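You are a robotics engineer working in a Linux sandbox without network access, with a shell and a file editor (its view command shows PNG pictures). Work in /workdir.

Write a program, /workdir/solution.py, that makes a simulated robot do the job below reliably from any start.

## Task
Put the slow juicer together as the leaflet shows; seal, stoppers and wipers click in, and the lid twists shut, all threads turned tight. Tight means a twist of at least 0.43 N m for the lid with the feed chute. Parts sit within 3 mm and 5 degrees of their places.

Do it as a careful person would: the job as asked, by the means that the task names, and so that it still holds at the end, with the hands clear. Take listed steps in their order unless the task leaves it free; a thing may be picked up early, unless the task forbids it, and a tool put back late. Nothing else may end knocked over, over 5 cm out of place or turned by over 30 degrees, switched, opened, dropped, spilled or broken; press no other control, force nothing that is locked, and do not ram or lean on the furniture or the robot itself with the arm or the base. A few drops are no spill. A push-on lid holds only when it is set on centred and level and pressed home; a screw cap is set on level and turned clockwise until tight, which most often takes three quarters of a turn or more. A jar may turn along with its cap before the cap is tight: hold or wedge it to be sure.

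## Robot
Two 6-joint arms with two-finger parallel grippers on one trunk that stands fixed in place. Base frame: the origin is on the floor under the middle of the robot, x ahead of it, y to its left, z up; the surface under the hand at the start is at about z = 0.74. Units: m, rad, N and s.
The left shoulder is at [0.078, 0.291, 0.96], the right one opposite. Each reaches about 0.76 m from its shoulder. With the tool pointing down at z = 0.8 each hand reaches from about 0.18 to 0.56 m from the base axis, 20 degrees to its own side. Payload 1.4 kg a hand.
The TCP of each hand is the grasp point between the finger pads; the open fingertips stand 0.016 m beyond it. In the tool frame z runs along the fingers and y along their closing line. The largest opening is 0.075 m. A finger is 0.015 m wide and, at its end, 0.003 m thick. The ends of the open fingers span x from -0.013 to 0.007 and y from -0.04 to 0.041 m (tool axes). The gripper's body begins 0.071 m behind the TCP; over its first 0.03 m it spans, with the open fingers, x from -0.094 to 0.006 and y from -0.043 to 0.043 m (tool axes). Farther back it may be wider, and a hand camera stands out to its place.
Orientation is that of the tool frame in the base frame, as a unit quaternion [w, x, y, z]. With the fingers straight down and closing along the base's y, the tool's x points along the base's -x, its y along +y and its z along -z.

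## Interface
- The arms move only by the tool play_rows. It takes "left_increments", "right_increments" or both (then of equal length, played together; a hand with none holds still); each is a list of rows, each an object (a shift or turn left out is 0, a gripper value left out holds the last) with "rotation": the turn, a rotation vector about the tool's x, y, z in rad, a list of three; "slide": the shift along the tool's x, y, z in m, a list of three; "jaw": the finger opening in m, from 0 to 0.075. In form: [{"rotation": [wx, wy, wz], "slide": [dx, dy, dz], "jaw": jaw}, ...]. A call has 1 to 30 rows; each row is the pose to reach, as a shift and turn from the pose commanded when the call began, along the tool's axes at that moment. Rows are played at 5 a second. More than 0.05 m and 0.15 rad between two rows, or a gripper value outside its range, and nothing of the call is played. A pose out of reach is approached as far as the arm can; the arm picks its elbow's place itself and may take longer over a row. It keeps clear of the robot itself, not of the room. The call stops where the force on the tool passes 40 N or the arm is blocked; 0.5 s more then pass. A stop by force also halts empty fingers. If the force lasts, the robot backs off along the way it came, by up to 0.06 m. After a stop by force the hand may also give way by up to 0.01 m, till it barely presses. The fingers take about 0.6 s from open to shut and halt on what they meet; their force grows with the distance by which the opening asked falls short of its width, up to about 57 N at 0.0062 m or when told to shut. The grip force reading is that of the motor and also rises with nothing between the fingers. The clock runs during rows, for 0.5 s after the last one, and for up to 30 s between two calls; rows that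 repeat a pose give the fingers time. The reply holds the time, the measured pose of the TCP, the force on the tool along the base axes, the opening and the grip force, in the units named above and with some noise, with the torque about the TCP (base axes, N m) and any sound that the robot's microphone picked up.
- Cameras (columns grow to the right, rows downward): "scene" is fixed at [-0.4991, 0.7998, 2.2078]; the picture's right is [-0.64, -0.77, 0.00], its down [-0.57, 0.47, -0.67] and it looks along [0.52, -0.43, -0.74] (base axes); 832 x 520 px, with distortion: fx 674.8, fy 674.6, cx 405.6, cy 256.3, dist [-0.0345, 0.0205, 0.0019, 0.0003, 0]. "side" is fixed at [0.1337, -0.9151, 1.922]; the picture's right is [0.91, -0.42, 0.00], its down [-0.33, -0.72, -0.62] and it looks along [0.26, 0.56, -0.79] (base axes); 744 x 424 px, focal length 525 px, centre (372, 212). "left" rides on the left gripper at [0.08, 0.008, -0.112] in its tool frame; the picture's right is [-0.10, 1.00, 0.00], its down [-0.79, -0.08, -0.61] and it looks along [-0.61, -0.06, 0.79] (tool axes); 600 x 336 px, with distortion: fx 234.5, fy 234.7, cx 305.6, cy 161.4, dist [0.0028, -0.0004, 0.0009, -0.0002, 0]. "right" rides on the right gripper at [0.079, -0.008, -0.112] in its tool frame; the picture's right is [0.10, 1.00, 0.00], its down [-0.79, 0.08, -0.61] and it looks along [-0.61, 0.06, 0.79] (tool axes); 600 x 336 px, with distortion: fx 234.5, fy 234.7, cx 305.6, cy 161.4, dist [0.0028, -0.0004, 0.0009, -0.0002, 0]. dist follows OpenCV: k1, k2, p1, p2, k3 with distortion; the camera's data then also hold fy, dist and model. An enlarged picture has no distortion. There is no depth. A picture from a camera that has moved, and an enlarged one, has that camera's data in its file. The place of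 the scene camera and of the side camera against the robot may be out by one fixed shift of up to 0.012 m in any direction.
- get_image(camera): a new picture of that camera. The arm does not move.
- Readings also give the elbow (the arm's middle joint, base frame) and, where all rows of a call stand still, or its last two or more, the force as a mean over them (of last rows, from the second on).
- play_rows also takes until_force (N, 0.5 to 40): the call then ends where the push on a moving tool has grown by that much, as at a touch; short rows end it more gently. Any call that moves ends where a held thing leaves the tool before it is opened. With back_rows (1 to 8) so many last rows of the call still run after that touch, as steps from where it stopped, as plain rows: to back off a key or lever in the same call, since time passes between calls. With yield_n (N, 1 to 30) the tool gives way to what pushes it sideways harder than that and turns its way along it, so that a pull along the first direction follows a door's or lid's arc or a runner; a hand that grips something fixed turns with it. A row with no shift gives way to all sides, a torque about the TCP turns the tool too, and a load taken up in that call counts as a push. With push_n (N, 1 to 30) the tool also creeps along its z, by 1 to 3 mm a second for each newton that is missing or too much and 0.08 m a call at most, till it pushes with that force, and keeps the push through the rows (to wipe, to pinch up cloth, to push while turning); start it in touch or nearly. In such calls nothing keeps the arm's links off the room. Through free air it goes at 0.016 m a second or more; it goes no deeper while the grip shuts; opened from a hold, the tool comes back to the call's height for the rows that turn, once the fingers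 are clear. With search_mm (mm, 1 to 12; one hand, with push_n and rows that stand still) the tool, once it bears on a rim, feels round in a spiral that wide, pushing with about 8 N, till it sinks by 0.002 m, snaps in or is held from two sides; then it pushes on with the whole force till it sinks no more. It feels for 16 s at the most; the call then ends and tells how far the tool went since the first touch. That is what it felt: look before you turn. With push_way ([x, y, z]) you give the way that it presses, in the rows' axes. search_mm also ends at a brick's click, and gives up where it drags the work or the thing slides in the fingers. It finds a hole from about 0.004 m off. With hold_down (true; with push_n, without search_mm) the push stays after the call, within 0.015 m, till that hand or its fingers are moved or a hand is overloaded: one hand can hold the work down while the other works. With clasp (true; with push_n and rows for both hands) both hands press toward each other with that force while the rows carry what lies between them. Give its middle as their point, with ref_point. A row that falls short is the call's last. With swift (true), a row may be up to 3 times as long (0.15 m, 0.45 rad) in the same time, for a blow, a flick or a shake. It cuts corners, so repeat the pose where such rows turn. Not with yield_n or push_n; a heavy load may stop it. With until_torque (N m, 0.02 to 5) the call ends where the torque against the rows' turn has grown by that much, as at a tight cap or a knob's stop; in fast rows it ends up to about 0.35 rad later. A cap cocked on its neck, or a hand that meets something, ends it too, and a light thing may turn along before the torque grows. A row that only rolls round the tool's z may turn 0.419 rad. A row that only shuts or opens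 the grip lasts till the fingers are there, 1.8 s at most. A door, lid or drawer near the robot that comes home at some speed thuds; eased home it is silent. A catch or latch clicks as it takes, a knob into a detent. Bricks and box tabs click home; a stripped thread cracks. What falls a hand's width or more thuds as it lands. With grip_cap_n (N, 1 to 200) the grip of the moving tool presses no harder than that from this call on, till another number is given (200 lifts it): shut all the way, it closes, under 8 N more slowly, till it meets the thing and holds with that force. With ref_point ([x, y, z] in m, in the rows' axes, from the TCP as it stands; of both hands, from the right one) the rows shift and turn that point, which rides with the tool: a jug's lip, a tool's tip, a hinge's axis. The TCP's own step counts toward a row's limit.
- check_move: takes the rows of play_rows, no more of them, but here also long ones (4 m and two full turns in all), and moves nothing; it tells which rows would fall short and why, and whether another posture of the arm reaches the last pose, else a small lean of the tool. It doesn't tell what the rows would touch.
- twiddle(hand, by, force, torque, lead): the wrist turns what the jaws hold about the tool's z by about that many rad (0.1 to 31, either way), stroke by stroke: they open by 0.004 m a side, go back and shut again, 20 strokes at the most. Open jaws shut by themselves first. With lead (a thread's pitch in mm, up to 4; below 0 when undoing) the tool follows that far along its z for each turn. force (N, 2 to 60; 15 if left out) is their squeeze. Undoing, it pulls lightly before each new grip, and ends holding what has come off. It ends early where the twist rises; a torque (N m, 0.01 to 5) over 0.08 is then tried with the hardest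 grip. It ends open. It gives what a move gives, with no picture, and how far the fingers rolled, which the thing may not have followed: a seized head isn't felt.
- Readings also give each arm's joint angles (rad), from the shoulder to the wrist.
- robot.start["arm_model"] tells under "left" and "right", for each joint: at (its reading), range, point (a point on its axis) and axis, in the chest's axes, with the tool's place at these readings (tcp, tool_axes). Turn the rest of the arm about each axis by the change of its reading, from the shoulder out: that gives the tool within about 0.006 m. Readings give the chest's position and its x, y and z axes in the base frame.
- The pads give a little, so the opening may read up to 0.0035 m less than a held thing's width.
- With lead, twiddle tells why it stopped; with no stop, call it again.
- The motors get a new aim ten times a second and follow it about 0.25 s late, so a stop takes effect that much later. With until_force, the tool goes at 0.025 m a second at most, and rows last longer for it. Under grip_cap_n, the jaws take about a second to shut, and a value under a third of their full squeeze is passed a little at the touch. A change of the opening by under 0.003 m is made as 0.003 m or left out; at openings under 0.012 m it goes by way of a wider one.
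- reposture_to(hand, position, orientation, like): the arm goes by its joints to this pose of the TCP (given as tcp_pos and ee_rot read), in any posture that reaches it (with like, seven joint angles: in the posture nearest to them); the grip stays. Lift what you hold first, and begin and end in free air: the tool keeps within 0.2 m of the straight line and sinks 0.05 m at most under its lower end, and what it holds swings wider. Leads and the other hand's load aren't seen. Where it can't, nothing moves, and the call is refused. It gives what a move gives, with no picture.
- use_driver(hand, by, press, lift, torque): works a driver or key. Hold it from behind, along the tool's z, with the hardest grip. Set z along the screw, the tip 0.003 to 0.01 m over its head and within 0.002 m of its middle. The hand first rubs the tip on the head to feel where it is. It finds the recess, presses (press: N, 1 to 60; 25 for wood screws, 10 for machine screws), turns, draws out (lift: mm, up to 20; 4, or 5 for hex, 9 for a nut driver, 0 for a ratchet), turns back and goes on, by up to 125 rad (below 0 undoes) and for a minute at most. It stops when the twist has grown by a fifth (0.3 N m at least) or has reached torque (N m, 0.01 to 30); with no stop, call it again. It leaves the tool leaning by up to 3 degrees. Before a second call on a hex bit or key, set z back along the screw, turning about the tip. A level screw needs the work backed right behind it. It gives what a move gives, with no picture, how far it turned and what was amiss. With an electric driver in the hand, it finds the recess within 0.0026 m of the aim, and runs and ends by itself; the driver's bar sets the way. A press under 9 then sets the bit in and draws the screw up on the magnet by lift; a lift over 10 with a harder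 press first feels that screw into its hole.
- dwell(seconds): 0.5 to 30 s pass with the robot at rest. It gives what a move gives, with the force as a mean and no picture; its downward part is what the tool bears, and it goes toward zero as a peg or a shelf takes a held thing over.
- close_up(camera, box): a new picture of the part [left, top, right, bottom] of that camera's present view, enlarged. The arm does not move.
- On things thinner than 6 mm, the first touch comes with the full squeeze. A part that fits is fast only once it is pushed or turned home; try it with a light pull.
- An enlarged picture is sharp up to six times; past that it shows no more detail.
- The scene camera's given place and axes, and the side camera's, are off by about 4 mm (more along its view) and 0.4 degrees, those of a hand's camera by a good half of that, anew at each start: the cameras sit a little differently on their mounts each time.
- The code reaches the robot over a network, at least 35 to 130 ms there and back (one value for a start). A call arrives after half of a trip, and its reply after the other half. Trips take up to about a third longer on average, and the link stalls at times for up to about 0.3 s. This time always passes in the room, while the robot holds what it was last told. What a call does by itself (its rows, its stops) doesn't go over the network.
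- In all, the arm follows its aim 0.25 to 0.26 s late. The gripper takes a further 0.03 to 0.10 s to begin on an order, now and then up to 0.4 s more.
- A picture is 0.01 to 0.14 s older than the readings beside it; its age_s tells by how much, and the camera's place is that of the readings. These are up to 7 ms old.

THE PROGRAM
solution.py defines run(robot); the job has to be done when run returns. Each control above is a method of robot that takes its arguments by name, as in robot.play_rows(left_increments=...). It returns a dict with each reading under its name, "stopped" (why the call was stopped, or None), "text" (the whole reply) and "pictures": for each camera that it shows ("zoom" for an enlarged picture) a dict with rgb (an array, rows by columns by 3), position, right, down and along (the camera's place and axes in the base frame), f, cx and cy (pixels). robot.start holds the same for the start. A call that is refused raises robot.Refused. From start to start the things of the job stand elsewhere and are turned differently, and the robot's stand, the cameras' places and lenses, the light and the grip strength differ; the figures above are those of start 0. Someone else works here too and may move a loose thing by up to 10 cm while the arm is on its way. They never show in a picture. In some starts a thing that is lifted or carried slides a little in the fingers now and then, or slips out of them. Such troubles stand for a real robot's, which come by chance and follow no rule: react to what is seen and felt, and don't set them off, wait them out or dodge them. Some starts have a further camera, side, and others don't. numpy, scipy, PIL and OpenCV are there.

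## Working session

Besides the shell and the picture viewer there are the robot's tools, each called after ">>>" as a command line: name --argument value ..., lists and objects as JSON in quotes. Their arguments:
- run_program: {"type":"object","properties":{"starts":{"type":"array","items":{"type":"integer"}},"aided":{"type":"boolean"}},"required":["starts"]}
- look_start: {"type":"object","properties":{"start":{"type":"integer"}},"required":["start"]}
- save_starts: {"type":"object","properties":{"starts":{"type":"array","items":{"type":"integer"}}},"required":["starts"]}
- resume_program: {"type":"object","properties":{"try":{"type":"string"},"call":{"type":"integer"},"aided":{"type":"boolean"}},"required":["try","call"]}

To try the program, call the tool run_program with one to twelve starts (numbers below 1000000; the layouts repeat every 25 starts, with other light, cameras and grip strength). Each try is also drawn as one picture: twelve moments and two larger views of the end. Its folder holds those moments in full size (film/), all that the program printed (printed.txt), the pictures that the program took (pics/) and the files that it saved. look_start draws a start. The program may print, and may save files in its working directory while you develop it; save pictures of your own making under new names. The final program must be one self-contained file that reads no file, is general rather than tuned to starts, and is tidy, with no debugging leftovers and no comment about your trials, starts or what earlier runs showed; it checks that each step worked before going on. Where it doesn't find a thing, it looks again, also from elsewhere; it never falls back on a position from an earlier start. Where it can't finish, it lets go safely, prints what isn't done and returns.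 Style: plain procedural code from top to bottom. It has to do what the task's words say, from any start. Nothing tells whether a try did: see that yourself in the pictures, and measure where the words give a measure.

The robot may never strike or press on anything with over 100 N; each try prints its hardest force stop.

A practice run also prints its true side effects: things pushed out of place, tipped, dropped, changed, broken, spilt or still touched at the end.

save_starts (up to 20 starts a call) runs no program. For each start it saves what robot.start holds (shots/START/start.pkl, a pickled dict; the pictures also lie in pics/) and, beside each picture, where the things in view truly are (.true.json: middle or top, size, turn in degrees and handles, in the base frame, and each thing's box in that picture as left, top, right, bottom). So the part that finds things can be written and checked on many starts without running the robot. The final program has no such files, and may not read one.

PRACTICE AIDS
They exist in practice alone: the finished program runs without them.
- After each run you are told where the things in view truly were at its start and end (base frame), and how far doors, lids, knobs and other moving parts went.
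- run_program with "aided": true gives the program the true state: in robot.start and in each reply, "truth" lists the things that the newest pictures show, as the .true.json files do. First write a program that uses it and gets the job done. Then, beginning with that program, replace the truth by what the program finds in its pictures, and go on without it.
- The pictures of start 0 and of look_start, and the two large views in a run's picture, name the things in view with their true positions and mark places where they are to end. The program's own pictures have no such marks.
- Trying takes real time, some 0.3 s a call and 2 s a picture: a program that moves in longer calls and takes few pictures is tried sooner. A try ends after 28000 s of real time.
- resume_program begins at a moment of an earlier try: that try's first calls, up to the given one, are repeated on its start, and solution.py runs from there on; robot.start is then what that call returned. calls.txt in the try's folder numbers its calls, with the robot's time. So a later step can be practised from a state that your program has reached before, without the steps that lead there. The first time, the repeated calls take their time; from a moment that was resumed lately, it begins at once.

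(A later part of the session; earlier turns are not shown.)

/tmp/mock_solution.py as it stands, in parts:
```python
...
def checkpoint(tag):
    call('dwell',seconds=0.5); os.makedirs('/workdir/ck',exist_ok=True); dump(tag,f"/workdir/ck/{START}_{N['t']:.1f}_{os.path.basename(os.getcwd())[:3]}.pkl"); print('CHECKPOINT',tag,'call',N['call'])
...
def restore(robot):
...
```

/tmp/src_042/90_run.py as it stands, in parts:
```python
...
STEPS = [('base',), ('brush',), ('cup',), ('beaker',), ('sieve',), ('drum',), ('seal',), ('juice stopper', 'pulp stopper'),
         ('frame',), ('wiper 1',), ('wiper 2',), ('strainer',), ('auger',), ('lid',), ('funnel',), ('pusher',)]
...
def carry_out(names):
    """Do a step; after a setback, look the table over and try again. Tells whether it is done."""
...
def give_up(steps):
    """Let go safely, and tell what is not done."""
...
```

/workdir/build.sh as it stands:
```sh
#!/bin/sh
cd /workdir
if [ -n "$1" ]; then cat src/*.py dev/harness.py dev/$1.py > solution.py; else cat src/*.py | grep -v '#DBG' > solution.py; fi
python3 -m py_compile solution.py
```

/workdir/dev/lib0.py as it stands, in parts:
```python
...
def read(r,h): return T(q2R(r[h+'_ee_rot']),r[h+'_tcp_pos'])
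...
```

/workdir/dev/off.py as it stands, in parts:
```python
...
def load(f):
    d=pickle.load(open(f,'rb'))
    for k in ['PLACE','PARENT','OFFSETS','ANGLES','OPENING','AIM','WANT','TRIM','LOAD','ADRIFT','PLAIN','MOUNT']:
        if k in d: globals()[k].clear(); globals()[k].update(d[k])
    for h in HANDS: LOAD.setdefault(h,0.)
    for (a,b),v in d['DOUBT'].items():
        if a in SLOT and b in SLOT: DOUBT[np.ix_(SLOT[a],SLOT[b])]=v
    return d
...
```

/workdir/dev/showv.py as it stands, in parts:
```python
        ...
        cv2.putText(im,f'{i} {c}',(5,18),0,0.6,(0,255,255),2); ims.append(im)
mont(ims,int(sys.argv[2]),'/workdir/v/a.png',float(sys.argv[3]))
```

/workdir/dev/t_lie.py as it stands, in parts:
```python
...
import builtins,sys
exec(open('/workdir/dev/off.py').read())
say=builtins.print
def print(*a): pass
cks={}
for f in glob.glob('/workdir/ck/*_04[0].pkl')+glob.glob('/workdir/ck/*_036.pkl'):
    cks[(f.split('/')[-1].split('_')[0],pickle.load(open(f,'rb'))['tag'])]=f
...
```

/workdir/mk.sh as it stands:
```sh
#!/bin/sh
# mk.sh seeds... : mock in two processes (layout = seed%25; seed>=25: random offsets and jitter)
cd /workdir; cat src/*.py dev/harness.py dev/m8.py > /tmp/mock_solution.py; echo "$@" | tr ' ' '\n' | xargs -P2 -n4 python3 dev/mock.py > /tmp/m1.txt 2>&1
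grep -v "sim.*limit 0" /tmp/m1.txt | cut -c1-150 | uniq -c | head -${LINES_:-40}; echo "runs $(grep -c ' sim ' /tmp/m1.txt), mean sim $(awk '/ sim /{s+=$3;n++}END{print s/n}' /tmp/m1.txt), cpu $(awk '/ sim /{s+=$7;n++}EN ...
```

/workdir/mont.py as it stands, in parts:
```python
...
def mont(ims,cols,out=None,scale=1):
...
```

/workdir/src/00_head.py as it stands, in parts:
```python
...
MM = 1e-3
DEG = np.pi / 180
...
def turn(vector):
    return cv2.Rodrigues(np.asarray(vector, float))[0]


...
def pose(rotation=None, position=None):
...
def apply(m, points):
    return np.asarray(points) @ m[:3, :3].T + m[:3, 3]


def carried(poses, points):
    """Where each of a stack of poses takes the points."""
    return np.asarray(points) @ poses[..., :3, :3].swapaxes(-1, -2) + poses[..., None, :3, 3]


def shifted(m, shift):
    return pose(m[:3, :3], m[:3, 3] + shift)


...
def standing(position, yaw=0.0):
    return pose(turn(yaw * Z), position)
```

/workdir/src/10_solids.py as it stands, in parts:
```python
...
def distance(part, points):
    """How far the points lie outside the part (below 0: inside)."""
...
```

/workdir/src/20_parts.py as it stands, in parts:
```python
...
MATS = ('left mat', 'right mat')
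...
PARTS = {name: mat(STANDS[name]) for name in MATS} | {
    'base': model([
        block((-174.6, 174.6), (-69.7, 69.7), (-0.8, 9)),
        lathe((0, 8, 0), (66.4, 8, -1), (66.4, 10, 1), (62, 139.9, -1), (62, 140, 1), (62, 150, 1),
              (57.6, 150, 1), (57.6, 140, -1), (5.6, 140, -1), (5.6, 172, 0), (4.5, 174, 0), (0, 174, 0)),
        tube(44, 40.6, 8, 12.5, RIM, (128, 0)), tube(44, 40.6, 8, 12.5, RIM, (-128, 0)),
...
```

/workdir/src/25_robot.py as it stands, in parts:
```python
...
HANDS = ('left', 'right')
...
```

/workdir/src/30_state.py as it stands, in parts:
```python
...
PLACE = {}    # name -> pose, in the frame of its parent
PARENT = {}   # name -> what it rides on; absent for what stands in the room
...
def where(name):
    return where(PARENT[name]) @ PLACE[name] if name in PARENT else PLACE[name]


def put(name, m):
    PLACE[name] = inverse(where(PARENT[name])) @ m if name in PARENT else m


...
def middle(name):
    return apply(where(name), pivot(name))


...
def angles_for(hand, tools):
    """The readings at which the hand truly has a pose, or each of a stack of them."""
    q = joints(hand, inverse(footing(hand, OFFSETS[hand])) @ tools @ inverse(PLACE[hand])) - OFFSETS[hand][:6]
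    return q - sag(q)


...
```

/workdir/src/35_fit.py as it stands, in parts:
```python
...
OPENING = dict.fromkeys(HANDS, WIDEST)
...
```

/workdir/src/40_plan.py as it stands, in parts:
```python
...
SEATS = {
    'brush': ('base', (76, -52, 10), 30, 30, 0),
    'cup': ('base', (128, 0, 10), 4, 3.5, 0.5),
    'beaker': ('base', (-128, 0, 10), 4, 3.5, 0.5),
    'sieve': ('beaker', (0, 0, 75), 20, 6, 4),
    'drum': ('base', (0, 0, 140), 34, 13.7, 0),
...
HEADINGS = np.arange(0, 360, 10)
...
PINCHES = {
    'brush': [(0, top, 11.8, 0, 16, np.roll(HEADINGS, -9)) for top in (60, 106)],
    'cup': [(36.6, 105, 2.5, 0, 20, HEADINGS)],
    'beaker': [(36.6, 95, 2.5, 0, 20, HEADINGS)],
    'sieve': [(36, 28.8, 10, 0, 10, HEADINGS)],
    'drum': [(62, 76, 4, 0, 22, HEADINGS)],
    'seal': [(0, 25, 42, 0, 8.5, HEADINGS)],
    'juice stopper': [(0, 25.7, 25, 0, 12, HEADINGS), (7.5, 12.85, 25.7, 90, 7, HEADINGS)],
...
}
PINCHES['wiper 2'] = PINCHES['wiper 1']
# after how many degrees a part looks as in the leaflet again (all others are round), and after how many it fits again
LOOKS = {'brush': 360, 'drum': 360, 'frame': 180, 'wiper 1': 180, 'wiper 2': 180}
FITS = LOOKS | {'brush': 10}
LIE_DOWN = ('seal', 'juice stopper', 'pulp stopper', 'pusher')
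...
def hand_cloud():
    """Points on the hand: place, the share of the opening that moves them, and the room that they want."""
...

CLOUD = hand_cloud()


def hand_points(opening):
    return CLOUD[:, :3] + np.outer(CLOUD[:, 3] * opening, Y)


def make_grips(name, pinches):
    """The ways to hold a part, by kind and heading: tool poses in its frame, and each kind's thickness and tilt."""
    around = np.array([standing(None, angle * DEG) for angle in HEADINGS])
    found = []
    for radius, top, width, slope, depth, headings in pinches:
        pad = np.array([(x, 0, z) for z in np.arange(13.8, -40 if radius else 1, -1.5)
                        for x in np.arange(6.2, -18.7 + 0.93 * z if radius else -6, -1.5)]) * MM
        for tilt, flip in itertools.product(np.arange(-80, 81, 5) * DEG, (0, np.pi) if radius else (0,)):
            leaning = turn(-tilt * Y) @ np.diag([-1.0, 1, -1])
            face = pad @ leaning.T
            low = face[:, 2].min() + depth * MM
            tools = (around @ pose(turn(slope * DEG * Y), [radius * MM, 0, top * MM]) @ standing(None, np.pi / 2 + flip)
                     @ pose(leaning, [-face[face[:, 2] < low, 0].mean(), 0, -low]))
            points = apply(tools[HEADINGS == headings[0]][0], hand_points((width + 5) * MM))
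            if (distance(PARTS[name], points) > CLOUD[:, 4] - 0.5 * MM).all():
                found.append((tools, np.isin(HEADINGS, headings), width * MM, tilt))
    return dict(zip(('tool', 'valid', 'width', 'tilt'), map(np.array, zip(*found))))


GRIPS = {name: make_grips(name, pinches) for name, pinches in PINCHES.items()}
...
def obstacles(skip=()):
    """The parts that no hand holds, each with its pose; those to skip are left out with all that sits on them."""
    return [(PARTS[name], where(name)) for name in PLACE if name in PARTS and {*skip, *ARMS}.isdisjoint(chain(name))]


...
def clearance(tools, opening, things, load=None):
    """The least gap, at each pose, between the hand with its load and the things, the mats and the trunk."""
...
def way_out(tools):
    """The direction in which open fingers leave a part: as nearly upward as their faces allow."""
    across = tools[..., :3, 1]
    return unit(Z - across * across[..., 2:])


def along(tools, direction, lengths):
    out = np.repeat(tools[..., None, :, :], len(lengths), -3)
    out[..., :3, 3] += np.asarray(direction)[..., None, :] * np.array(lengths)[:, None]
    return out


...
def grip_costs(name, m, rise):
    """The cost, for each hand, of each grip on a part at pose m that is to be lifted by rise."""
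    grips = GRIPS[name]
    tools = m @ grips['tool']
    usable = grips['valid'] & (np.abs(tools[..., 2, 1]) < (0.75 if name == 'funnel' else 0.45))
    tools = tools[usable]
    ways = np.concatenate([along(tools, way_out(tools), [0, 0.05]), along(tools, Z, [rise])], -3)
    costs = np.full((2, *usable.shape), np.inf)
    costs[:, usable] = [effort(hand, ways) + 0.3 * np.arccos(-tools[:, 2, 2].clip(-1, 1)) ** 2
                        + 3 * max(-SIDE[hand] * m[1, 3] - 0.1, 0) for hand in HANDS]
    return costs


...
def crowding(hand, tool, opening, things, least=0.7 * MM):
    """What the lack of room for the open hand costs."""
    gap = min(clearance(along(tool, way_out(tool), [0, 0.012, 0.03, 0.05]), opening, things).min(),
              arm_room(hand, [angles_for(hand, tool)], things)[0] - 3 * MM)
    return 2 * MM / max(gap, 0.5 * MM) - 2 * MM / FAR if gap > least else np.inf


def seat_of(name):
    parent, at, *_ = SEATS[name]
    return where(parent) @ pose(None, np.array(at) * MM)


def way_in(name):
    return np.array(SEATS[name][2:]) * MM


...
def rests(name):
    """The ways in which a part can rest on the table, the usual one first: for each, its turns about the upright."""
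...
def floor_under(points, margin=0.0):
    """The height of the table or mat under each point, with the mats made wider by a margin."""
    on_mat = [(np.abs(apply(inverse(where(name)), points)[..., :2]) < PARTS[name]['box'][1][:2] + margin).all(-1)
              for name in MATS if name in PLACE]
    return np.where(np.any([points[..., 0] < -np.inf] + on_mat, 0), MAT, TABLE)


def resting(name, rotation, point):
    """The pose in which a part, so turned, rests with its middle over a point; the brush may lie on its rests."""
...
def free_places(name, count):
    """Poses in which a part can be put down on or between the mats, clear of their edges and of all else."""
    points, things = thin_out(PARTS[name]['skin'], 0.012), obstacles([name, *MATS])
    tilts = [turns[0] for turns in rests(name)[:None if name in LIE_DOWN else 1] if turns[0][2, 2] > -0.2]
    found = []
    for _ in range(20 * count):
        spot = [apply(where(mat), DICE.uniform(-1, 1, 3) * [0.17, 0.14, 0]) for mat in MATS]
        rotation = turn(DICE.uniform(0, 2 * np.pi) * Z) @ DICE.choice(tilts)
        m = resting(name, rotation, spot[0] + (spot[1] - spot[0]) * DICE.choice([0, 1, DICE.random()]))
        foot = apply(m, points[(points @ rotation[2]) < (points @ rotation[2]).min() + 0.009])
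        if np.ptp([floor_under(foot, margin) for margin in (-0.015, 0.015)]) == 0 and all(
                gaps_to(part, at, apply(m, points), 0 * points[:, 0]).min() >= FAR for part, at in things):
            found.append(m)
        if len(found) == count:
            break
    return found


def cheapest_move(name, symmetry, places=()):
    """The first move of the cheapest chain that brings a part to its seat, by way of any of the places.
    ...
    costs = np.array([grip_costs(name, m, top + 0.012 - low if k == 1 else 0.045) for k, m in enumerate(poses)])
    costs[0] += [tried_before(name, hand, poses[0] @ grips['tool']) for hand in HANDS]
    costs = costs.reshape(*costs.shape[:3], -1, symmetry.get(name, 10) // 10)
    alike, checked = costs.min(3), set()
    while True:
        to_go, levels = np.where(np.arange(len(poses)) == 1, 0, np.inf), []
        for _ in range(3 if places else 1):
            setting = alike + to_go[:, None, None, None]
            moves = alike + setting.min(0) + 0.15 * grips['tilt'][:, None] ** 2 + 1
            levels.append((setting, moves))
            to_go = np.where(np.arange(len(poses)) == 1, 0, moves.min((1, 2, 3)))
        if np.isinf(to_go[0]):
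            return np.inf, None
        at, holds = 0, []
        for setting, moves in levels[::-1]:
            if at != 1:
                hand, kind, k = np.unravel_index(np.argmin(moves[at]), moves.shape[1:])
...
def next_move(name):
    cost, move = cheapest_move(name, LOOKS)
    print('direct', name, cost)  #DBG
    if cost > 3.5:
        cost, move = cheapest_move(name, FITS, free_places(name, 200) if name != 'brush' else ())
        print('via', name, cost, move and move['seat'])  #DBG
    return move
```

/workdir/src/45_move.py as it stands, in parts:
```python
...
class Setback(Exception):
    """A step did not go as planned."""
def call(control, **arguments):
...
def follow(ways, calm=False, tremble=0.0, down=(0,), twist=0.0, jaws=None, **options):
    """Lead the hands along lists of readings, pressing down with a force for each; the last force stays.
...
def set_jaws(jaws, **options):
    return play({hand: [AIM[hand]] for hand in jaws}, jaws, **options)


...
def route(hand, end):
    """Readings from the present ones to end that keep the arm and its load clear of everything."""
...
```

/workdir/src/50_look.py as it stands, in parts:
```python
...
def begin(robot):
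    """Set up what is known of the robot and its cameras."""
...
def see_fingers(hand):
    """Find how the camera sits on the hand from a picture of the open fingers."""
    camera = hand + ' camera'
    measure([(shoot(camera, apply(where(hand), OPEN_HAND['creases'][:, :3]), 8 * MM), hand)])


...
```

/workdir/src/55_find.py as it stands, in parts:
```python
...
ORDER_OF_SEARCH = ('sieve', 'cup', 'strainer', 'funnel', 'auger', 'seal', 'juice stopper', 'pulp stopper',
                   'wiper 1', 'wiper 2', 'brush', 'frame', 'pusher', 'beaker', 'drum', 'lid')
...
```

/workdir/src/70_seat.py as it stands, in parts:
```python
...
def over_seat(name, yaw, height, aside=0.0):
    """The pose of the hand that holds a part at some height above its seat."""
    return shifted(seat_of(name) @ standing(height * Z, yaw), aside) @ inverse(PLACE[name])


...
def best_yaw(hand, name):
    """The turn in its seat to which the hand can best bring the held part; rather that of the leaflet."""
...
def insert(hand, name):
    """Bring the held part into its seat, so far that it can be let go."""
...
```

View /workdir/runs/043_start105/film.png

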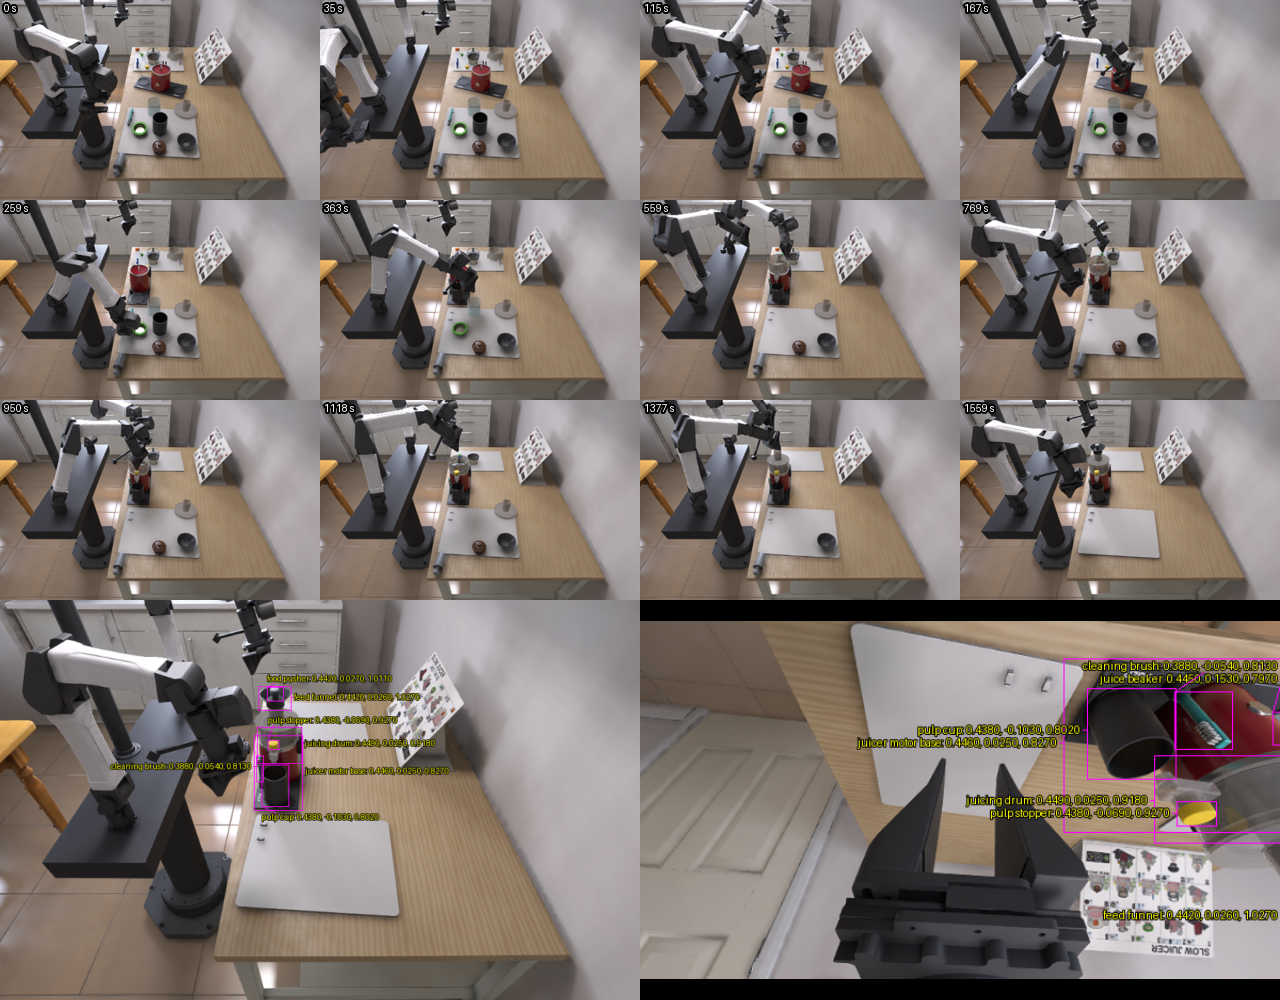

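```bash
cd /workdir && for r in 043_start105 043_start111; do echo $r; awk '{print $1,$2,$4}' runs/$r/calls.txt | awk '{if($3=="close_up"){n++; if(n==1){s=$1;t=$2}} else {if(n>=9) printf "%s@%s:%d ",s,t,n; n=0}}'; echo; done; ls runs/043_start105/pics | head -5; cat runs/043_start105/pics/$(ls runs/043_start105/pics | grep json | sed -n 5p) | head -c 600; cat mont.py | head -20
```

```text
043_start105
9@9.2:12 163@184.4:18 216@246.5:15 245@274.1:19 285@309.2:15 316@336.4:19 353@364.3:15 386@392.0:19 425@423.0:15 455@448.4:19 489@476.6:15 530@516.5:15 561@545.2:19 600@579.7:15 621@592.3:12 712@662.9:15 743@691.8:19 803@759.0:15 833@784.3:19 868@810.6:15 889@825.1:12 981@890.9:15 1010@915.7:19 1074@983.4:15 1103@1008.0:19 1140@1041.2:15 1168@1062.7:19 1225@1127.0:15 1254@1149.8:19 1311@1212.1:15 1341@1234.6:19 1379@1266.5:15 1409@1292.8:19 1447@1325.8:15 1482@1357.6:19 1524@1392.1:15 1578@1443.4:15 1610@1472.8:19 1645@1500.5:15 1676@1528.5:19 
043_start111
9@9.4:12 143@162.7:18 200@234.6:18 256@294.0:15 288@328.2:19 330@365.0:15 363@397.9:19 397@423.5:15 427@450.2:19 463@479.9:15 494@509.0:19 534@541.2:15 569@577.5:19 607@620.4:15 649@670.7:12 734@738.7:15 764@762.6:19 824@828.3:15 856@855.7:19 895@892.5:15 930@929.5:19 1000@1003.0:15 1030@1027.4:19 1070@1064.5:15 1098@1085.7:19 1156@1153.5:15 1185@1175.9:19 1245@1239.8:15 1276@1265.2:19 1314@1299.0:15 1345@1327.0:19 1383@1359.8:15 1412@1383.7:19 1449@1414.2:15 1503@1467.7:15 1536@1498.6:19 1571@1525.9:15 1601@1550.0:19 
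000_left.json
000_left.png
000_right.json
000_right.png
000_scene.json
{"position": [0.1655, 0.4951, 1.1248], "right": [0.0958, 0.9953, 0.0093], "down": [0.7872, -0.0816, 0.6113], "along": [0.6093, -0.0512, -0.7913], "f": 419.0, "cx": 291.3, "cy": 131.9, "age_s": 0.021}import sys,cv2,numpy as np
def mont(ims,cols,out=None,scale=1):
    ims=[cv2.resize(i,None,fx=scale,fy=scale,interpolation=cv2.INTER_AREA if scale<1 else cv2.INTER_CUBIC) if scale!=1 else i for i in ims]
    h=max(i.shape[0] for i in ims); w=max(i.shape[1] for i in ims)
    rows=(len(ims)+cols-1)//cols
    M=np.zeros((rows*h,cols*w,3),np.uint8)
    for k,i in enumerate(ims):
        if i.ndim==2: i=cv2.cvtColor(i,cv2.COLOR_GRAY2BGR)
        M[k//cols*h:k//cols*h+i.shape[0],k%cols*w:k%cols*w+i.shape[1]]=i
    if out: cv2.imwrite(out,M)
    return M
if __name__=='__main__':
    out,cols,scale=sys.argv[1],int(sys.argv[2]),float(sys.argv[3])
    ims=[]
    for f in sys.argv[4:]:
        i=cv2.imread(f); cv2.putText(i,f[-28:],(5,18),0,0.6,(0,255,255),2); ims.append(i)
    mont(ims,cols,out,scale)
```

```bash
cd /workdir && cat > dev/crop.py <<'E'
"""python3 dev/crop.py run x y half calls... : crops round a table point from the pictures taken from each call on"""
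import sys,glob,json,cv2,numpy as np
sys.path.insert(0,'/workdir'); from mont import mont
run,x,y,half=sys.argv[1],*map(float,sys.argv[2:5]); P=np.array([x,y,0.76]); fs=sorted(glob.glob(f'/workdir/runs/{run}/pics/*.json'),key=lambda f:int(f.split('/')[-1].split('_')[0])); ims=[]
for c in sys.argv[5:]:
    best=None
    for f in fs:
        n=int(f.split('/')[-1].split('_')[0])
        if not int(c)<=n<int(c)+14: continue
        j=json.load(open(f)); d=P-j['position']; z=d@j['along']
        if z<0.9: continue
        u,v=j['cx']+j['f']*(d@j['right'])/z,j['cy']+j['f']*(d@j['down'])/z; im=cv2.imread(f[:-4]+'png'); h,w=im.shape[:2]; m=min(u,v,w-u,h-v)/j['f']*z
        if m>0 and (not best or m>best[0]): best=m,im,u,v,half*j['f']/z,n
    if best:
        _,im,u,v,r,n=best; k=160/r; o=cv2.warpAffine(im,np.array([[k,0,160-k*u],[0,k,160-k*v]]),(320,320)); cv2.putText(o,str(n),(5,18),0,0.6,(0,255,255),2); ims.append(o)
mont(ims,4,'/workdir/v/a.png')
E
ls runs/043_start105/pics | sort -n | sed -n '700,706p'; ls runs/043_start105/pics | sort -n | tail -2
```

```text
668_zoom.png
669_zoom.json
669_zoom.png
670_zoom.json
670_zoom.png
671_zoom.json
671_zoom.png
1769_zoom.json
1769_zoom.png
```

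```bash
cd /workdir && sed -i 's/int(c)+14/int(c)+40/' dev/crop.py && python3 dev/crop.py 043_start105 0.46 0.27 0.14 5 535 570 612 730 765 850 895
```

```text
(no output)
```

View /workdir/v/a.png

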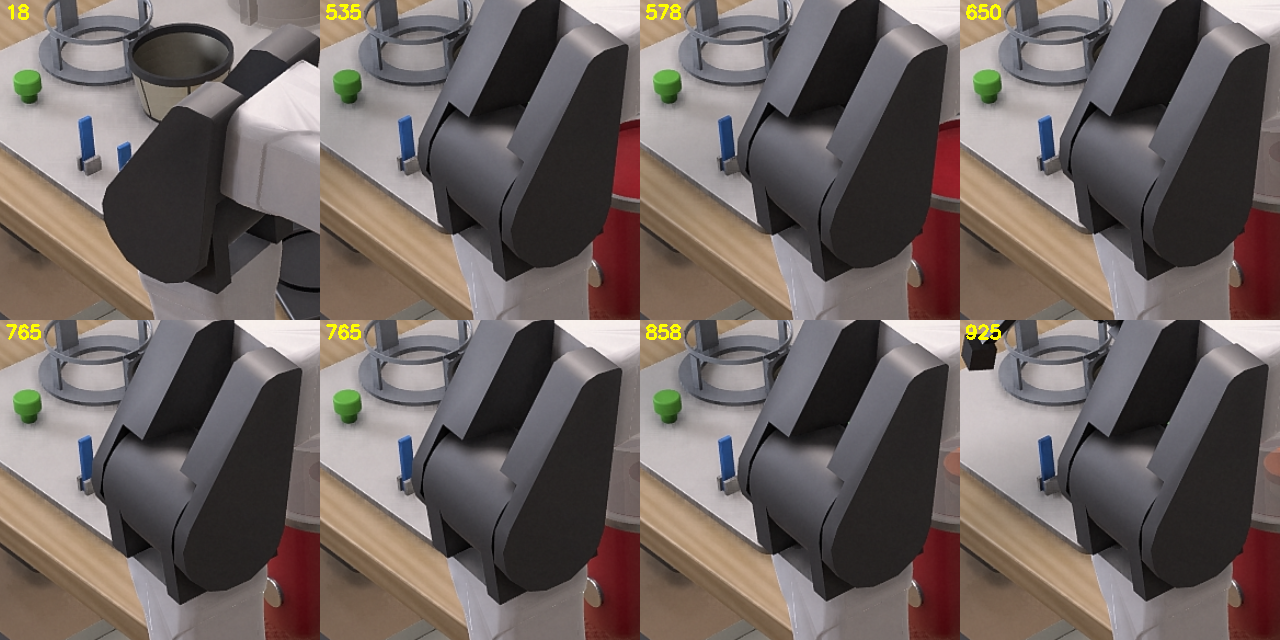

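```bash
cd /workdir && python3 - <<'E'
from dev.ed import *
sub('40',"""    'seal': [(0, 25, 42, 0, 8.5, HEADINGS)],""","""    'seal': [(0, 25, 42, 0, 8.5, HEADINGS), (0, 0, 32.8, 180, 8.5, HEADINGS)],""")
sub('40',"""PINCHES['wiper 2'] = PINCHES['wiper 1']
""","""PINCHES['wiper 2'] = PINCHES['wiper 1']
# slender parts -> how far the fingertips may pass their axis when they lie flat
SLENDER = {'brush': 4 * MM, 'wiper 1': 1.3 * MM, 'wiper 2': 1.3 * MM}
""")
cut('40',"            tools = (around @ pose(turn(slope","    return dict(zip(('tool'","""            middles = [face[face[:, 2] < low, 0].mean()]
            if name in SLENDER and abs(tilt) > 0.6 and width > 10:
                middles.append(np.sign(tilt) * ((np.sign(tilt) * face[:, 0]).max() - SLENDER[name]))
            for extra, x in enumerate(middles):
                tools = (around @ pose(turn(slope * DEG * Y), [radius * MM, 0, top * MM])
                         @ standing(None, np.pi / 2 + flip) @ pose(leaning, [-x, 0, -low]))
                points = apply(tools[HEADINGS == headings[0]][0], hand_points((width + 5) * MM))
                if (distance(PARTS[name], points) > CLOUD[:, 4] - 0.5 * MM).all():
                    found.append((tools, np.isin(HEADINGS, headings), width * MM, tilt, 0.15 * tilt ** 2 + 1.5 * extra))
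""")
sub('40',"('tool', 'valid', 'width', 'tilt')","('tool', 'valid', 'width', 'tilt', 'cost')")
sub('40',"0.15 * grips['tilt'][:, None] ** 2 + 1","grips['cost'][:, None] + 1")
sub('40',"and each kind's thickness and tilt.","each kind's thickness, tilt and cost.")
sub('40',"""    tilts = [turns[0] for turns in rests(name)[:None if name in LIE_DOWN else 1] if turns[0][2, 2] > -0.2]""",
"""    may_lie = name in LIE_DOWN or where(name)[2, 2] < 0.7
    tilts = [turns[0] for turns in rests(name)[:None if may_lie else 1] if turns[0][2, 2] > -0.7]""")
sub('40',"free_places(name, 200) if name != 'brush' else ())","free_places(name, 200))")
E
(timeout 280 python3 dev/t_lie.py 8 brush wiper_1 cup > /tmp/l1.txt 2>&1 &  timeout 280 python3 dev/t_lie.py 6 seal lid beaker > /tmp/l2.txt 2>&1; wait); cat /tmp/l1.txt /tmp/l2.txt
```

```text
brush          tilt   90 ddxdxdvv 9.7
brush          tilt   90 vdddxdvv 6.9
brush          tilt   90 ddxdxdvv 11.2
brush          tilt   90 ddddxddd 3.9
wiper 1        tilt    0 vdvdddvd 1.8
seal           tilt    0 dddddd 1.1
seal           tilt   72 xvvvvv 11.4
seal           tilt  180 xxxxxx 19.4
lid            tilt    0 dddddd 0.0
lid            tilt  127 xxdxxx 1.5
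lid            tilt  180 xxxxxx 1.3
beaker         tilt    0 dddddd 0.2
beaker         tilt   90 xxddxd 0.9
beaker         tilt  180 xxxxxx 1.7
```

```bash
cd /workdir && cat > /tmp/t1.py <<'E'
import builtins,sys
exec(open('/workdir/dev/off.py').read())
cks={}
for f in glob.glob('/workdir/ck/*_04[0].pkl'): cks[(f.split('/')[-1].split('_')[0],pickle.load(open(f,'rb'))['tag'])]=f
for name,rank,tag in (('wiper 1',1,'frame'),('seal',2,'drum'),('brush',0,'base')):
    load(cks[('81',tag)]); g=GRIPS[name]
    print(name,[(int(w*1e3),round(t/DEG),round(c,1)) for w,t,c in zip(g['width'],g['tilt'],g['cost']) if t>=0])
    for rank in ([rank] if name!='seal' else [2,1]):
      for yaw in (0,90,200):
        m=resting(name,turn(yaw*DEG*Z)@rests(name)[rank][0],np.array([0.42,0.3*(1-2*(name=='brush')),0.75])); put(name,m)
        c=grip_costs(name,m,0.045); things=obstacles([n for n in SEATS if n not in PARENT]); out=[]
        for h,kind,k in zip(*np.nonzero(c<3)):
            if name=='seal' and (k%9 or kind<len(g['tilt'])//2): continue
            tool=m@g['tool'][kind,k]; gap=clearance(along(tool,way_out(tool),[0,0.012]),g['width'][kind]+0.01,things).min()
            if gap>-0.001: out.append((int(h),int(kind),round(g['tilt'][kind]/DEG),round(gap/MM,1)))
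        print(' ',rank,yaw,(c<3).sum(),len(out),out[:14])
E
timeout 250 python3 /tmp/t1.py
```

```text
wiper 1 [(4, 0, np.float64(0.0)), (4, 5, np.float64(0.0)), (4, 10, np.float64(0.0)), (4, 15, np.float64(0.0)), (4, 20, np.float64(0.0)), (4, 25, np.float64(0.0)), (4, 30, np.float64(0.0)), (4, 35, np.float64(0.1)), (4, 40, np.float64(0.1)), (4, 45, np.float64(0.1)), (4, 50, np.float64(0.1)), (4, 55, np.float64(0.1)), (4, 60, np.float64(0.2)), (4, 65, np.float64(0.2)), (4, 70, np.float64(0.2)), (4, 75, np.float64(0.3)), (4, 80, np.float64(0.3)), (11, 0, np.float64(0.0)), (11, 5, np.float64(0.0)), (11, 10, np.float64(0.0)), (11, 15, np.float64(0.0)), (11, 20, np.float64(0.0)), (11, 25, np.float64(0.0)), (11, 30, np.float64(0.0)), (11, 35, np.float64(0.1)), (11, 35, np.float64(1.6)), (11, 40, np.float64(0.1)), (11, 40, np.float64(1.6)), (11, 45, np.float64(0.1)), (11, 45, np.float64(1.6)), (11, 50, np.float64(0.1)), (11, 50, np.float64(1.6)), (11, 55, np.float64(0.1)), (11, 55, np.float64(1.6)), (11, 60, np.float64(0.2)), (11, 60, np.float64(1.7)), (11, 65, np.float64(0.2)), (11, 65, np.float64(1.7)), (11, 70, np.float64(0.2)), (11, 70, np.float64(1.7)), (11, 75, np.float64(0.3)), (11, 75, np.float64(1.8)), (11, 80, np.float64(0.3)), (11, 80, np.float64(1.8))]
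  1 0 6 3 [(0, 81, 70, np.float64(1.9)), (0, 83, 75, np.float64(2.2)), (0, 85, 80, np.float64(2.1))]
  1 90 34 12 [(0, 34, -80, np.float64(0.3)), (0, 36, -75, np.float64(0.3)), (0, 38, -70, np.float64(0.3)), (0, 40, -65, np.float64(0.3)), (0, 42, -60, np.float64(0.3)), (0, 44, -55, np.float64(0.3)), (0, 75, 55, np.float64(1.0)), (0, 77, 60, np.float64(1.2)), (0, 79, 65, np.float64(1.5)), (0, 81, 70, np.float64(1.8)), (0, 83, 75, np.float64(2.0)), (0, 85, 80, np.float64(2.0))]
  1 200 25 10 [(0, 34, -80, np.float64(0.3)), (0, 36, -75, np.float64(0.3)), (0, 38, -70, np.float64(0.3)), (0, 40, -65, np.float64(0.3)), (0, 42, -60, np.float64(0.3)), (0, 44, -55, np.float64(0.3)), (0, 46, -50, np.float64(0.3)), (0, 48, -45, np.float64(0.3)), (0, 50, -40, np.float64(0.3)), (0, 52, -35, np.float64(0.3))]
seal [(42, 0, np.float64(0.0)), (42, 5, np.float64(0.0)), (42, 10, np.float64(0.0)), (42, 15, np.float64(0.0)), (42, 20, np.float64(0.0)), (42, 25, np.float64(0.0)), (42, 30, np.float64(0.0)), (42, 35, np.float64(0.1)), (42, 40, np.float64(0.1)), (42, 45, np.float64(0.1)), (42, 50, np.float64(0.1)), (42, 55, np.float64(0.1)), (42, 60, np.float64(0.2)), (42, 65, np.float64(0.2)), (42, 70, np.float64(0.2)), (42, 75, np.float64(0.3)), (42, 80, np.float64(0.3)), (32, 0, np.float64(0.0)), (32, 5, np.float64(0.0)), (32, 10, np.float64(0.0)), (32, 15, np.float64(0.0)), (32, 20, np.float64(0.0)), (32, 25, np.float64(0.0)), (32, 30, np.float64(0.0)), (32, 35, np.float64(0.1)), (32, 40, np.float64(0.1)), (32, 45, np.float64(0.1)), (32, 50, np.float64(0.1)), (32, 55, np.float64(0.1)), (32, 60, np.float64(0.2)), (32, 65, np.float64(0.2)), (32, 70, np.float64(0.2)), (32, 75, np.float64(0.3)), (32, 80, np.float64(0.3))]
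  2 0 571 53 [(0, 40, -45, np.float64(-0.1)), (0, 41, -40, np.float64(9.3)), (0, 42, -35, np.float64(16.6)), (0, 42, -35, np.float64(5.6)), (0, 43, -30, np.float64(16.9)), (0, 43, -30, np.float64(14.9)), (0, 44, -25, np.float64(17.1)), (0, 44, -25, np.float64(17.2)), (0, 45, -20, np.float64(17.4)), (0, 45, -20, np.float64(17.4)), (0, 45, -20, np.float64(17.5)), (0, 46, -15, np.float64(17.6)), (0, 46, -15, np.float64(17.7)), (0, 46, -15, np.float64(17.7))]
  2 90 571 53 [(0, 40, -45, np.float64(-0.1)), (0, 41, -40, np.float64(9.3)), (0, 42, -35, np.float64(16.6)), (0, 42, -35, np.float64(5.6)), (0, 43, -30, np.float64(16.9)), (0, 43, -30, np.float64(14.9)), (0, 44, -25, np.float64(17.1)), (0, 44, -25, np.float64(17.2)), (0, 45, -20, np.float64(17.4)), (0, 45, -20, np.float64(17.4)), (0, 45, -20, np.float64(17.5)), (0, 46, -15, np.float64(17.6)), (0, 46, -15, np.float64(17.7)), (0, 46, -15, np.float64(17.7))]
  2 200 571 52 [(0, 40, -45, np.float64(0.7)), (0, 40, -45, np.float64(-0.2)), (0, 41, -40, np.float64(10.1)), (0, 41, -40, np.float64(9.3)), (0, 42, -35, np.float64(16.7)), (0, 42, -35, np.float64(16.6)), (0, 43, -30, np.float64(17.0)), (0, 43, -30, np.float64(16.9)), (0, 44, -25, np.float64(17.3)), (0, 44, -25, np.float64(17.2)), (0, 45, -20, np.float64(17.5)), (0, 45, -20, np.float64(17.4)), (0, 45, -20, np.float64(17.4)), (0, 46, -15, np.float64(17.8))]
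  1 0 65 6 [(0, 33, -80, np.float64(6.8)), (0, 34, -75, np.float64(6.5)), (0, 35, -70, np.float64(6.2)), (0, 36, -65, np.float64(6.0)), (0, 37, -60, np.float64(5.8)), (0, 38, -55, np.float64(5.8))]
  1 90 222 6 [(0, 33, -80, np.float64(6.9)), (0, 34, -75, np.float64(6.6)), (0, 35, -70, np.float64(6.2)), (0, 36, -65, np.float64(6.1)), (0, 37, -60, np.float64(5.9)), (0, 65, 80, np.float64(8.0))]
  1 200 97 0 []
brush [(11, 25, np.float64(0.0)), (11, 30, np.float64(0.0)), (11, 35, np.float64(0.1)), (11, 35, np.float64(1.6)), (11, 40, np.float64(0.1)), (11, 40, np.float64(1.6)), (11, 45, np.float64(0.1)), (11, 45, np.float64(1.6)), (11, 50, np.float64(0.1)), (11, 50, np.float64(1.6)), (11, 55, np.float64(0.1)), (11, 55, np.float64(1.6)), (11, 60, np.float64(0.2)), (11, 60, np.float64(1.7)), (11, 65, np.float64(0.2)), (11, 65, np.float64(1.7)), (11, 70, np.float64(0.2)), (11, 70, np.float64(1.7)), (11, 75, np.float64(0.3)), (11, 75, np.float64(1.8)), (11, 80, np.float64(0.3)), (11, 80, np.float64(1.8)), (11, 0, np.float64(0.0)), (11, 5, np.float64(0.0)), (11, 10, np.float64(0.0)), (11, 15, np.float64(0.0)), (11, 20, np.float64(0.0)), (11, 25, np.float64(0.0)), (11, 30, np.float64(0.0)), (11, 35, np.float64(0.1)), (11, 35, np.float64(1.6)), (11, 40, np.float64(0.1)), (11, 40, np.float64(1.6)), (11, 45, np.float64(0.1)), (11, 45, np.float64(1.6)), (11, 50, np.float64(0.1)), (11, 50, np.float64(1.6)), (11, 55, np.float64(0.1)), (11, 55, np.float64(1.6)), (11, 60, np.float64(0.2)), (11, 60, np.float64(1.7)), (11, 65, np.float64(0.2)), (11, 65, np.float64(1.7)), (11, 70, np.float64(0.2)), (11, 70, np.float64(1.7)), (11, 75, np.float64(0.3)), (11, 75, np.float64(1.8)), (11, 80, np.float64(0.3)), (11, 80, np.float64(1.8))]
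  0 0 46 26 [(1, 42, 70, np.float64(-0.6)), (1, 43, 70, np.float64(1.0)), (1, 43, 70, np.float64(3.1)), (1, 43, 70, np.float64(1.1)), (1, 44, 75, np.float64(0.0)), (1, 45, 75, np.float64(-0.9)), (1, 45, 75, np.float64(1.3)), (1, 45, 75, np.float64(3.4)), (1, 45, 75, np.float64(1.3)), (1, 45, 75, np.float64(-0.9)), (1, 46, 80, np.float64(0.3)), (1, 47, 80, np.float64(-0.8)), (1, 47, 80, np.float64(1.4)), (1, 47, 80, np.float64(3.2))]
  0 90 414 69 [(1, 1, -80, np.float64(-0.7)), (1, 1, -80, np.float64(1.6)), (1, 1, -80, np.float64(-0.6)), (1, 3, -75, np.float64(-0.7)), (1, 3, -75, np.float64(1.6)), (1, 3, -75, np.float64(-0.6)), (1, 5, -70, np.float64(-0.7)), (1, 5, -70, np.float64(1.6)), (1, 5, -70, np.float64(-0.6)), (1, 7, -65, np.float64(-0.7)), (1, 7, -65, np.float64(1.6)), (1, 7, -65, np.float64(-0.6)), (1, 9, -60, np.float64(-0.7)), (1, 9, -60, np.float64(1.6))]
  0 200 213 37 [(1, 1, -80, np.float64(-0.6)), (1, 1, -80, np.float64(1.7)), (1, 1, -80, np.float64(-0.6)), (1, 3, -75, np.float64(-0.6)), (1, 3, -75, np.float64(1.7)), (1, 3, -75, np.float64(-0.6)), (1, 5, -70, np.float64(-0.6)), (1, 5, -70, np.float64(1.7)), (1, 5, -70, np.float64(-0.6)), (1, 7, -65, np.float64(-0.6)), (1, 7, -65, np.float64(1.6)), (1, 7, -65, np.float64(-0.7)), (1, 9, -60, np.float64(-0.6)), (1, 9, -60, np.float64(1.6))]
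```

```bash
cd /workdir && python3 - <<'E'
from dev.ed import *
sub('40',""", (0, 0, 32.8, 180, 8.5, HEADINGS)],""","],")
sub('40',"1.3 * MM, 'wiper 2': 1.3 * MM","0.8 * MM, 'wiper 2': 0.8 * MM")
sub('40',"""CLOUD = hand_cloud()
""","""CLOUD = hand_cloud()
TIPS = np.array([(x, 0, 13.8) for x in (-5.8, 6.3)]) * MM
""")
sub('40',"""< (0.75 if name == 'funnel' else 0.45))
""","""< (0.75 if name == 'funnel' else 0.45))
    usable &= (tools[..., 2, 2] < 0) & (carried(tools, TIPS)[..., 2].min(-1) > floor_under(m[:3, 3]) + 0.7 * MM)
""")
E
(timeout 280 python3 dev/t_lie.py 8 wiper_1 cup > /tmp/l1.txt 2>&1 &  timeout 280 python3 dev/t_lie.py 8 brush auger frame > /tmp/l2.txt 2>&1; wait); cat /tmp/l1.txt /tmp/l2.txt
```

```text
wiper 1        tilt    0 vdvdddvd 1.9
wiper 1        tilt   90 xxxxxxxd 1.2
cup            tilt    0 dddddddd 0.1
cup            tilt   90 xxxxxddx 1.7
cup            tilt  180 xxxxxxxx 2.0
brush          tilt   90 ddxdxdvv 6.4
brush          tilt   90 vdddxdvv 4.7
brush          tilt   90 ddxdxdvv 7.4
brush          tilt   90 ddddxddd 3.5
auger          tilt    0 dddddddd 0.0
auger          tilt   78 ddddddvd 0.4
auger          tilt  112 xvvdvxxx 1.2
auger          tilt  149 xxxxxxxx 1.0
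auger          tilt  180 xxxxxxxx 0.9
frame          tilt    0 dddddddd 0.7
frame          tilt   90 xdxddxdd 1.2
frame          tilt  180 xxxxxxxx 1.2
```

```bash
cd /workdir && cat > /tmp/t1.py <<'E'
import builtins,sys
exec(open('/workdir/dev/off.py').read())
cks={}
for f in glob.glob('/workdir/ck/*_04[0].pkl'): cks[(f.split('/')[-1].split('_')[0],pickle.load(open(f,'rb'))['tag'])]=f
def feas(name,m,op,things,rise=0.045):
    g=GRIPS[name]; c=grip_costs(name,m,rise); out=set()
    for h,kind,k in zip(*np.nonzero(c<5)):
        if g['cost'][kind]>1.4 or name=='cup' and k%3==0:
            if crowding(HANDS[h],m@g['tool'][kind,k],g['width'][kind]+op,things)<5: out.add(round(g['tilt'][kind]/DEG))
    return sorted(out)
name='wiper 1'
for st in ('81','83'):
    load(cks[(st,'frame')]); things=obstacles([n for n in SEATS if n not in PARENT])
    print('seat',feas(name,shifted(seat_of(name),0.016*Z),0.004,things),feas(name,shifted(seat_of('wiper 2'),0.016*Z),0.004,things))
    for p in ((0.42,0.3),(0.6,0.3),(0.3,0.45)):
      for rank in (0,1):
        print(p,rank,[ (yaw,(lambda f:f and (f[0],f[-1],len(f)))(feas(name,resting(name,turn(yaw*DEG*Z)@rests(name)[rank][0],np.array([*p,0.75])),0.01,things))) for yaw in range(0,180+180*rank,45)])
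E
timeout 250 python3 /tmp/t1.py
```

```text
seat [35, 40, 45, 50, 55, 70, 75, 80] [-40, -35, 40, 45, 50, 55, 70, 75, 80]
(0.42, 0.3) 0 [(0, (35, 65, 7)), (45, (35, 65, 7)), (90, (-55, 50, 9)), (135, (-50, 65, 9))]
(0.42, 0.3) 1 [(0, (70, 80, 3)), (45, (65, 80, 4)), (90, (-80, 80, 12)), (135, (-80, 60, 12)), (180, (-80, -35, 10)), (225, (-80, -35, 10)), (270, (-80, 80, 10)), (315, (65, 80, 4))]
(0.6, 0.3) 0 [(0, (35, 65, 7)), (45, (35, 65, 7)), (90, []), (135, (35, 65, 7))]
(0.6, 0.3) 1 [(0, []), (45, []), (90, []), (135, (-75, -40, 8)), (180, (-75, -40, 8)), (225, (-75, -40, 8)), (270, []), (315, [])]
(0.3, 0.45) 0 [(0, (-35, -35, 1)), (45, []), (90, (-50, 60, 10)), (135, (-55, 50, 9))]
(0.3, 0.45) 1 [(0, (55, 80, 6)), (45, []), (90, (55, 80, 6)), (135, (-80, 80, 14)), (180, []), (225, []), (270, (-80, 80, 14)), (315, [])]
seat [35, 40, 45, 50, 55, 70, 75, 80] [35, 40, 45, 50, 55, 70, 75, 80]
(0.42, 0.3) 0 [(0, (35, 60, 6)), (45, []), (90, (-55, 45, 8)), (135, (35, 65, 7))]
(0.42, 0.3) 1 [(0, (70, 80, 3)), (45, (65, 80, 4)), (90, (-80, 80, 13)), (135, (-80, -40, 9)), (180, (-80, -40, 9)), (225, (-80, -80, 1)), (270, (-80, 80, 13)), (315, (65, 80, 4))]
(0.6, 0.3) 0 [(0, (35, 65, 7)), (45, (35, 65, 7)), (90, []), (135, (35, 65, 7))]
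(0.6, 0.3) 1 [(0, []), (45, []), (90, []), (135, (-75, -40, 8)), (180, (-75, -40, 8)), (225, (-75, -35, 9)), (270, []), (315, [])]
(0.3, 0.45) 0 [(0, []), (45, []), (90, (-50, 65, 11)), (135, (-60, 50, 10))]
(0.3, 0.45) 1 [(0, (55, 80, 6)), (45, (60, 80, 5)), (90, (50, 80, 7)), (135, (-80, 80, 16)), (180, []), (225, (-80, -80, 1)), (270, (-80, 80, 13)), (315, (-80, 80, 9))]
```

```bash
cd /workdir && cat >> /tmp/t1.py <<'E'
E
python3 - <<'E'
s=open('/tmp/t1.py').read(); s=s[:s.index("for st in ('81','83')")]+'''
load(cks[('81','frame')])
for yaw in (180,225,90):
    put(name,resting(name,turn(yaw*DEG*Z)@rests(name)[1][0],np.array([0.42,0.3,0.75])))
    print(feas(name,where(name),0.01,obstacles([name])))
    pl=free_places(name,200); print(len(pl),sum(m[2,2]>0.9 for m in pl))
    t=time.time(); c,mv=cheapest_move(name,FITS,pl); print(c,mv and (mv['hand'],mv['goal'][:3,2:].T),time.time()-t)
'''
open('/tmp/t2.py','w').write(s)
E
timeout 250 python3 /tmp/t2.py
```

```text
[-80, -75, -70, -65, -60, -55, -50, -45, -40, -35]
200 109
8.175273539643706 ('left', array([[-0.  ,  0.  ,  1.  ],
       [ 0.47,  0.34,  0.75]])) 0.8846902847290039
[-80, -75, -70, -65, -60, -55, -50, -45, -40, -35]
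200 107
8.048103642787625 ('left', array([[-0.  ,  0.  ,  1.  ],
       [ 0.48,  0.36,  0.75]])) 0.8165888786315918
[-80, -75, -70, -65, -60, -55, 55, 60, 65, 70, 75, 80]
200 111
5.981984023198174 ('left', array([[ 0.  , -0.  ,  1.  ],
       [ 0.39,  0.  ,  0.92]])) 0.6512191295623779
```

```bash
cd /workdir && cat > dev/m11.py <<'E'
DROPS={101:['brush','wiper 2'],102:['cup','pusher'],104:['wiper 1','funnel'],109:['brush','seal'],110:['sieve','auger'],112:['pulp stopper','wiper 2'],113:['beaker','strainer'],115:['frame','lid'],116:['cup','juice stopper'],119:['drum','brush']}.get(START,[])
_insert=insert
def insert(hand,name):
    if name in DROPS:
        DROPS.remove(name); way=route(hand,angles_for(hand,over_seat(name,best_yaw(hand,name),way_in(name)[0]+0.012)))
        if way:
            k=int(len(way)*np.random.default_rng(START+len(name)).uniform(0.1,0.5)); follow({hand:way[:k+1]}); print('DROP',name,middle(name))
            set_jaws({hand:OPENING[hand]+0.012}); call('dwell',seconds=0.7); set_jaws({hand:0.0}); raise Setback('let fall on purpose: '+name)
    _insert(hand,name)
@guard
def run(robot):
    tag='survey'
    if robot.start['t']>0: tag=restore(robot); DROPS.clear()
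    else:
        begin(robot)
        for h in HANDS: see_fingers(h)
    for names in STEPS[[s[0] for s in STEPS].index(tag)+1 if tag!='survey' else 0:]:
        if not carry_out(names):
            give_up([names]); builtins.print('GAVE UP',names)
            if names[0] in('base','drum','beaker','frame','lid','funnel'): return
            for n in names:
                if n not in PARENT: ORDER.remove(n)
        checkpoint(names[0])
    builtins.print('DONE',N['t'])
ORDER=ORDER_OF_SEARCH=list(ORDER_OF_SEARCH); check_table.__defaults__=(['base']+ORDER,)
_ct=check_table
def check_table(hands,names=None): _ct(hands,[n for n in names or ['base']+ORDER if n in PLACE])
MATS_=MATS
class _T(list):
    def __radd__(s,o): return tuple(o)+tuple(s)
ORDER=ORDER_OF_SEARCH=_T(ORDER)
E
./build.sh m11; (timeout 500 ./mk.sh 26 27 29 34 35 37 38 40)
```

```text
runs 8, mean sim 959.625, cpu 44.375
```

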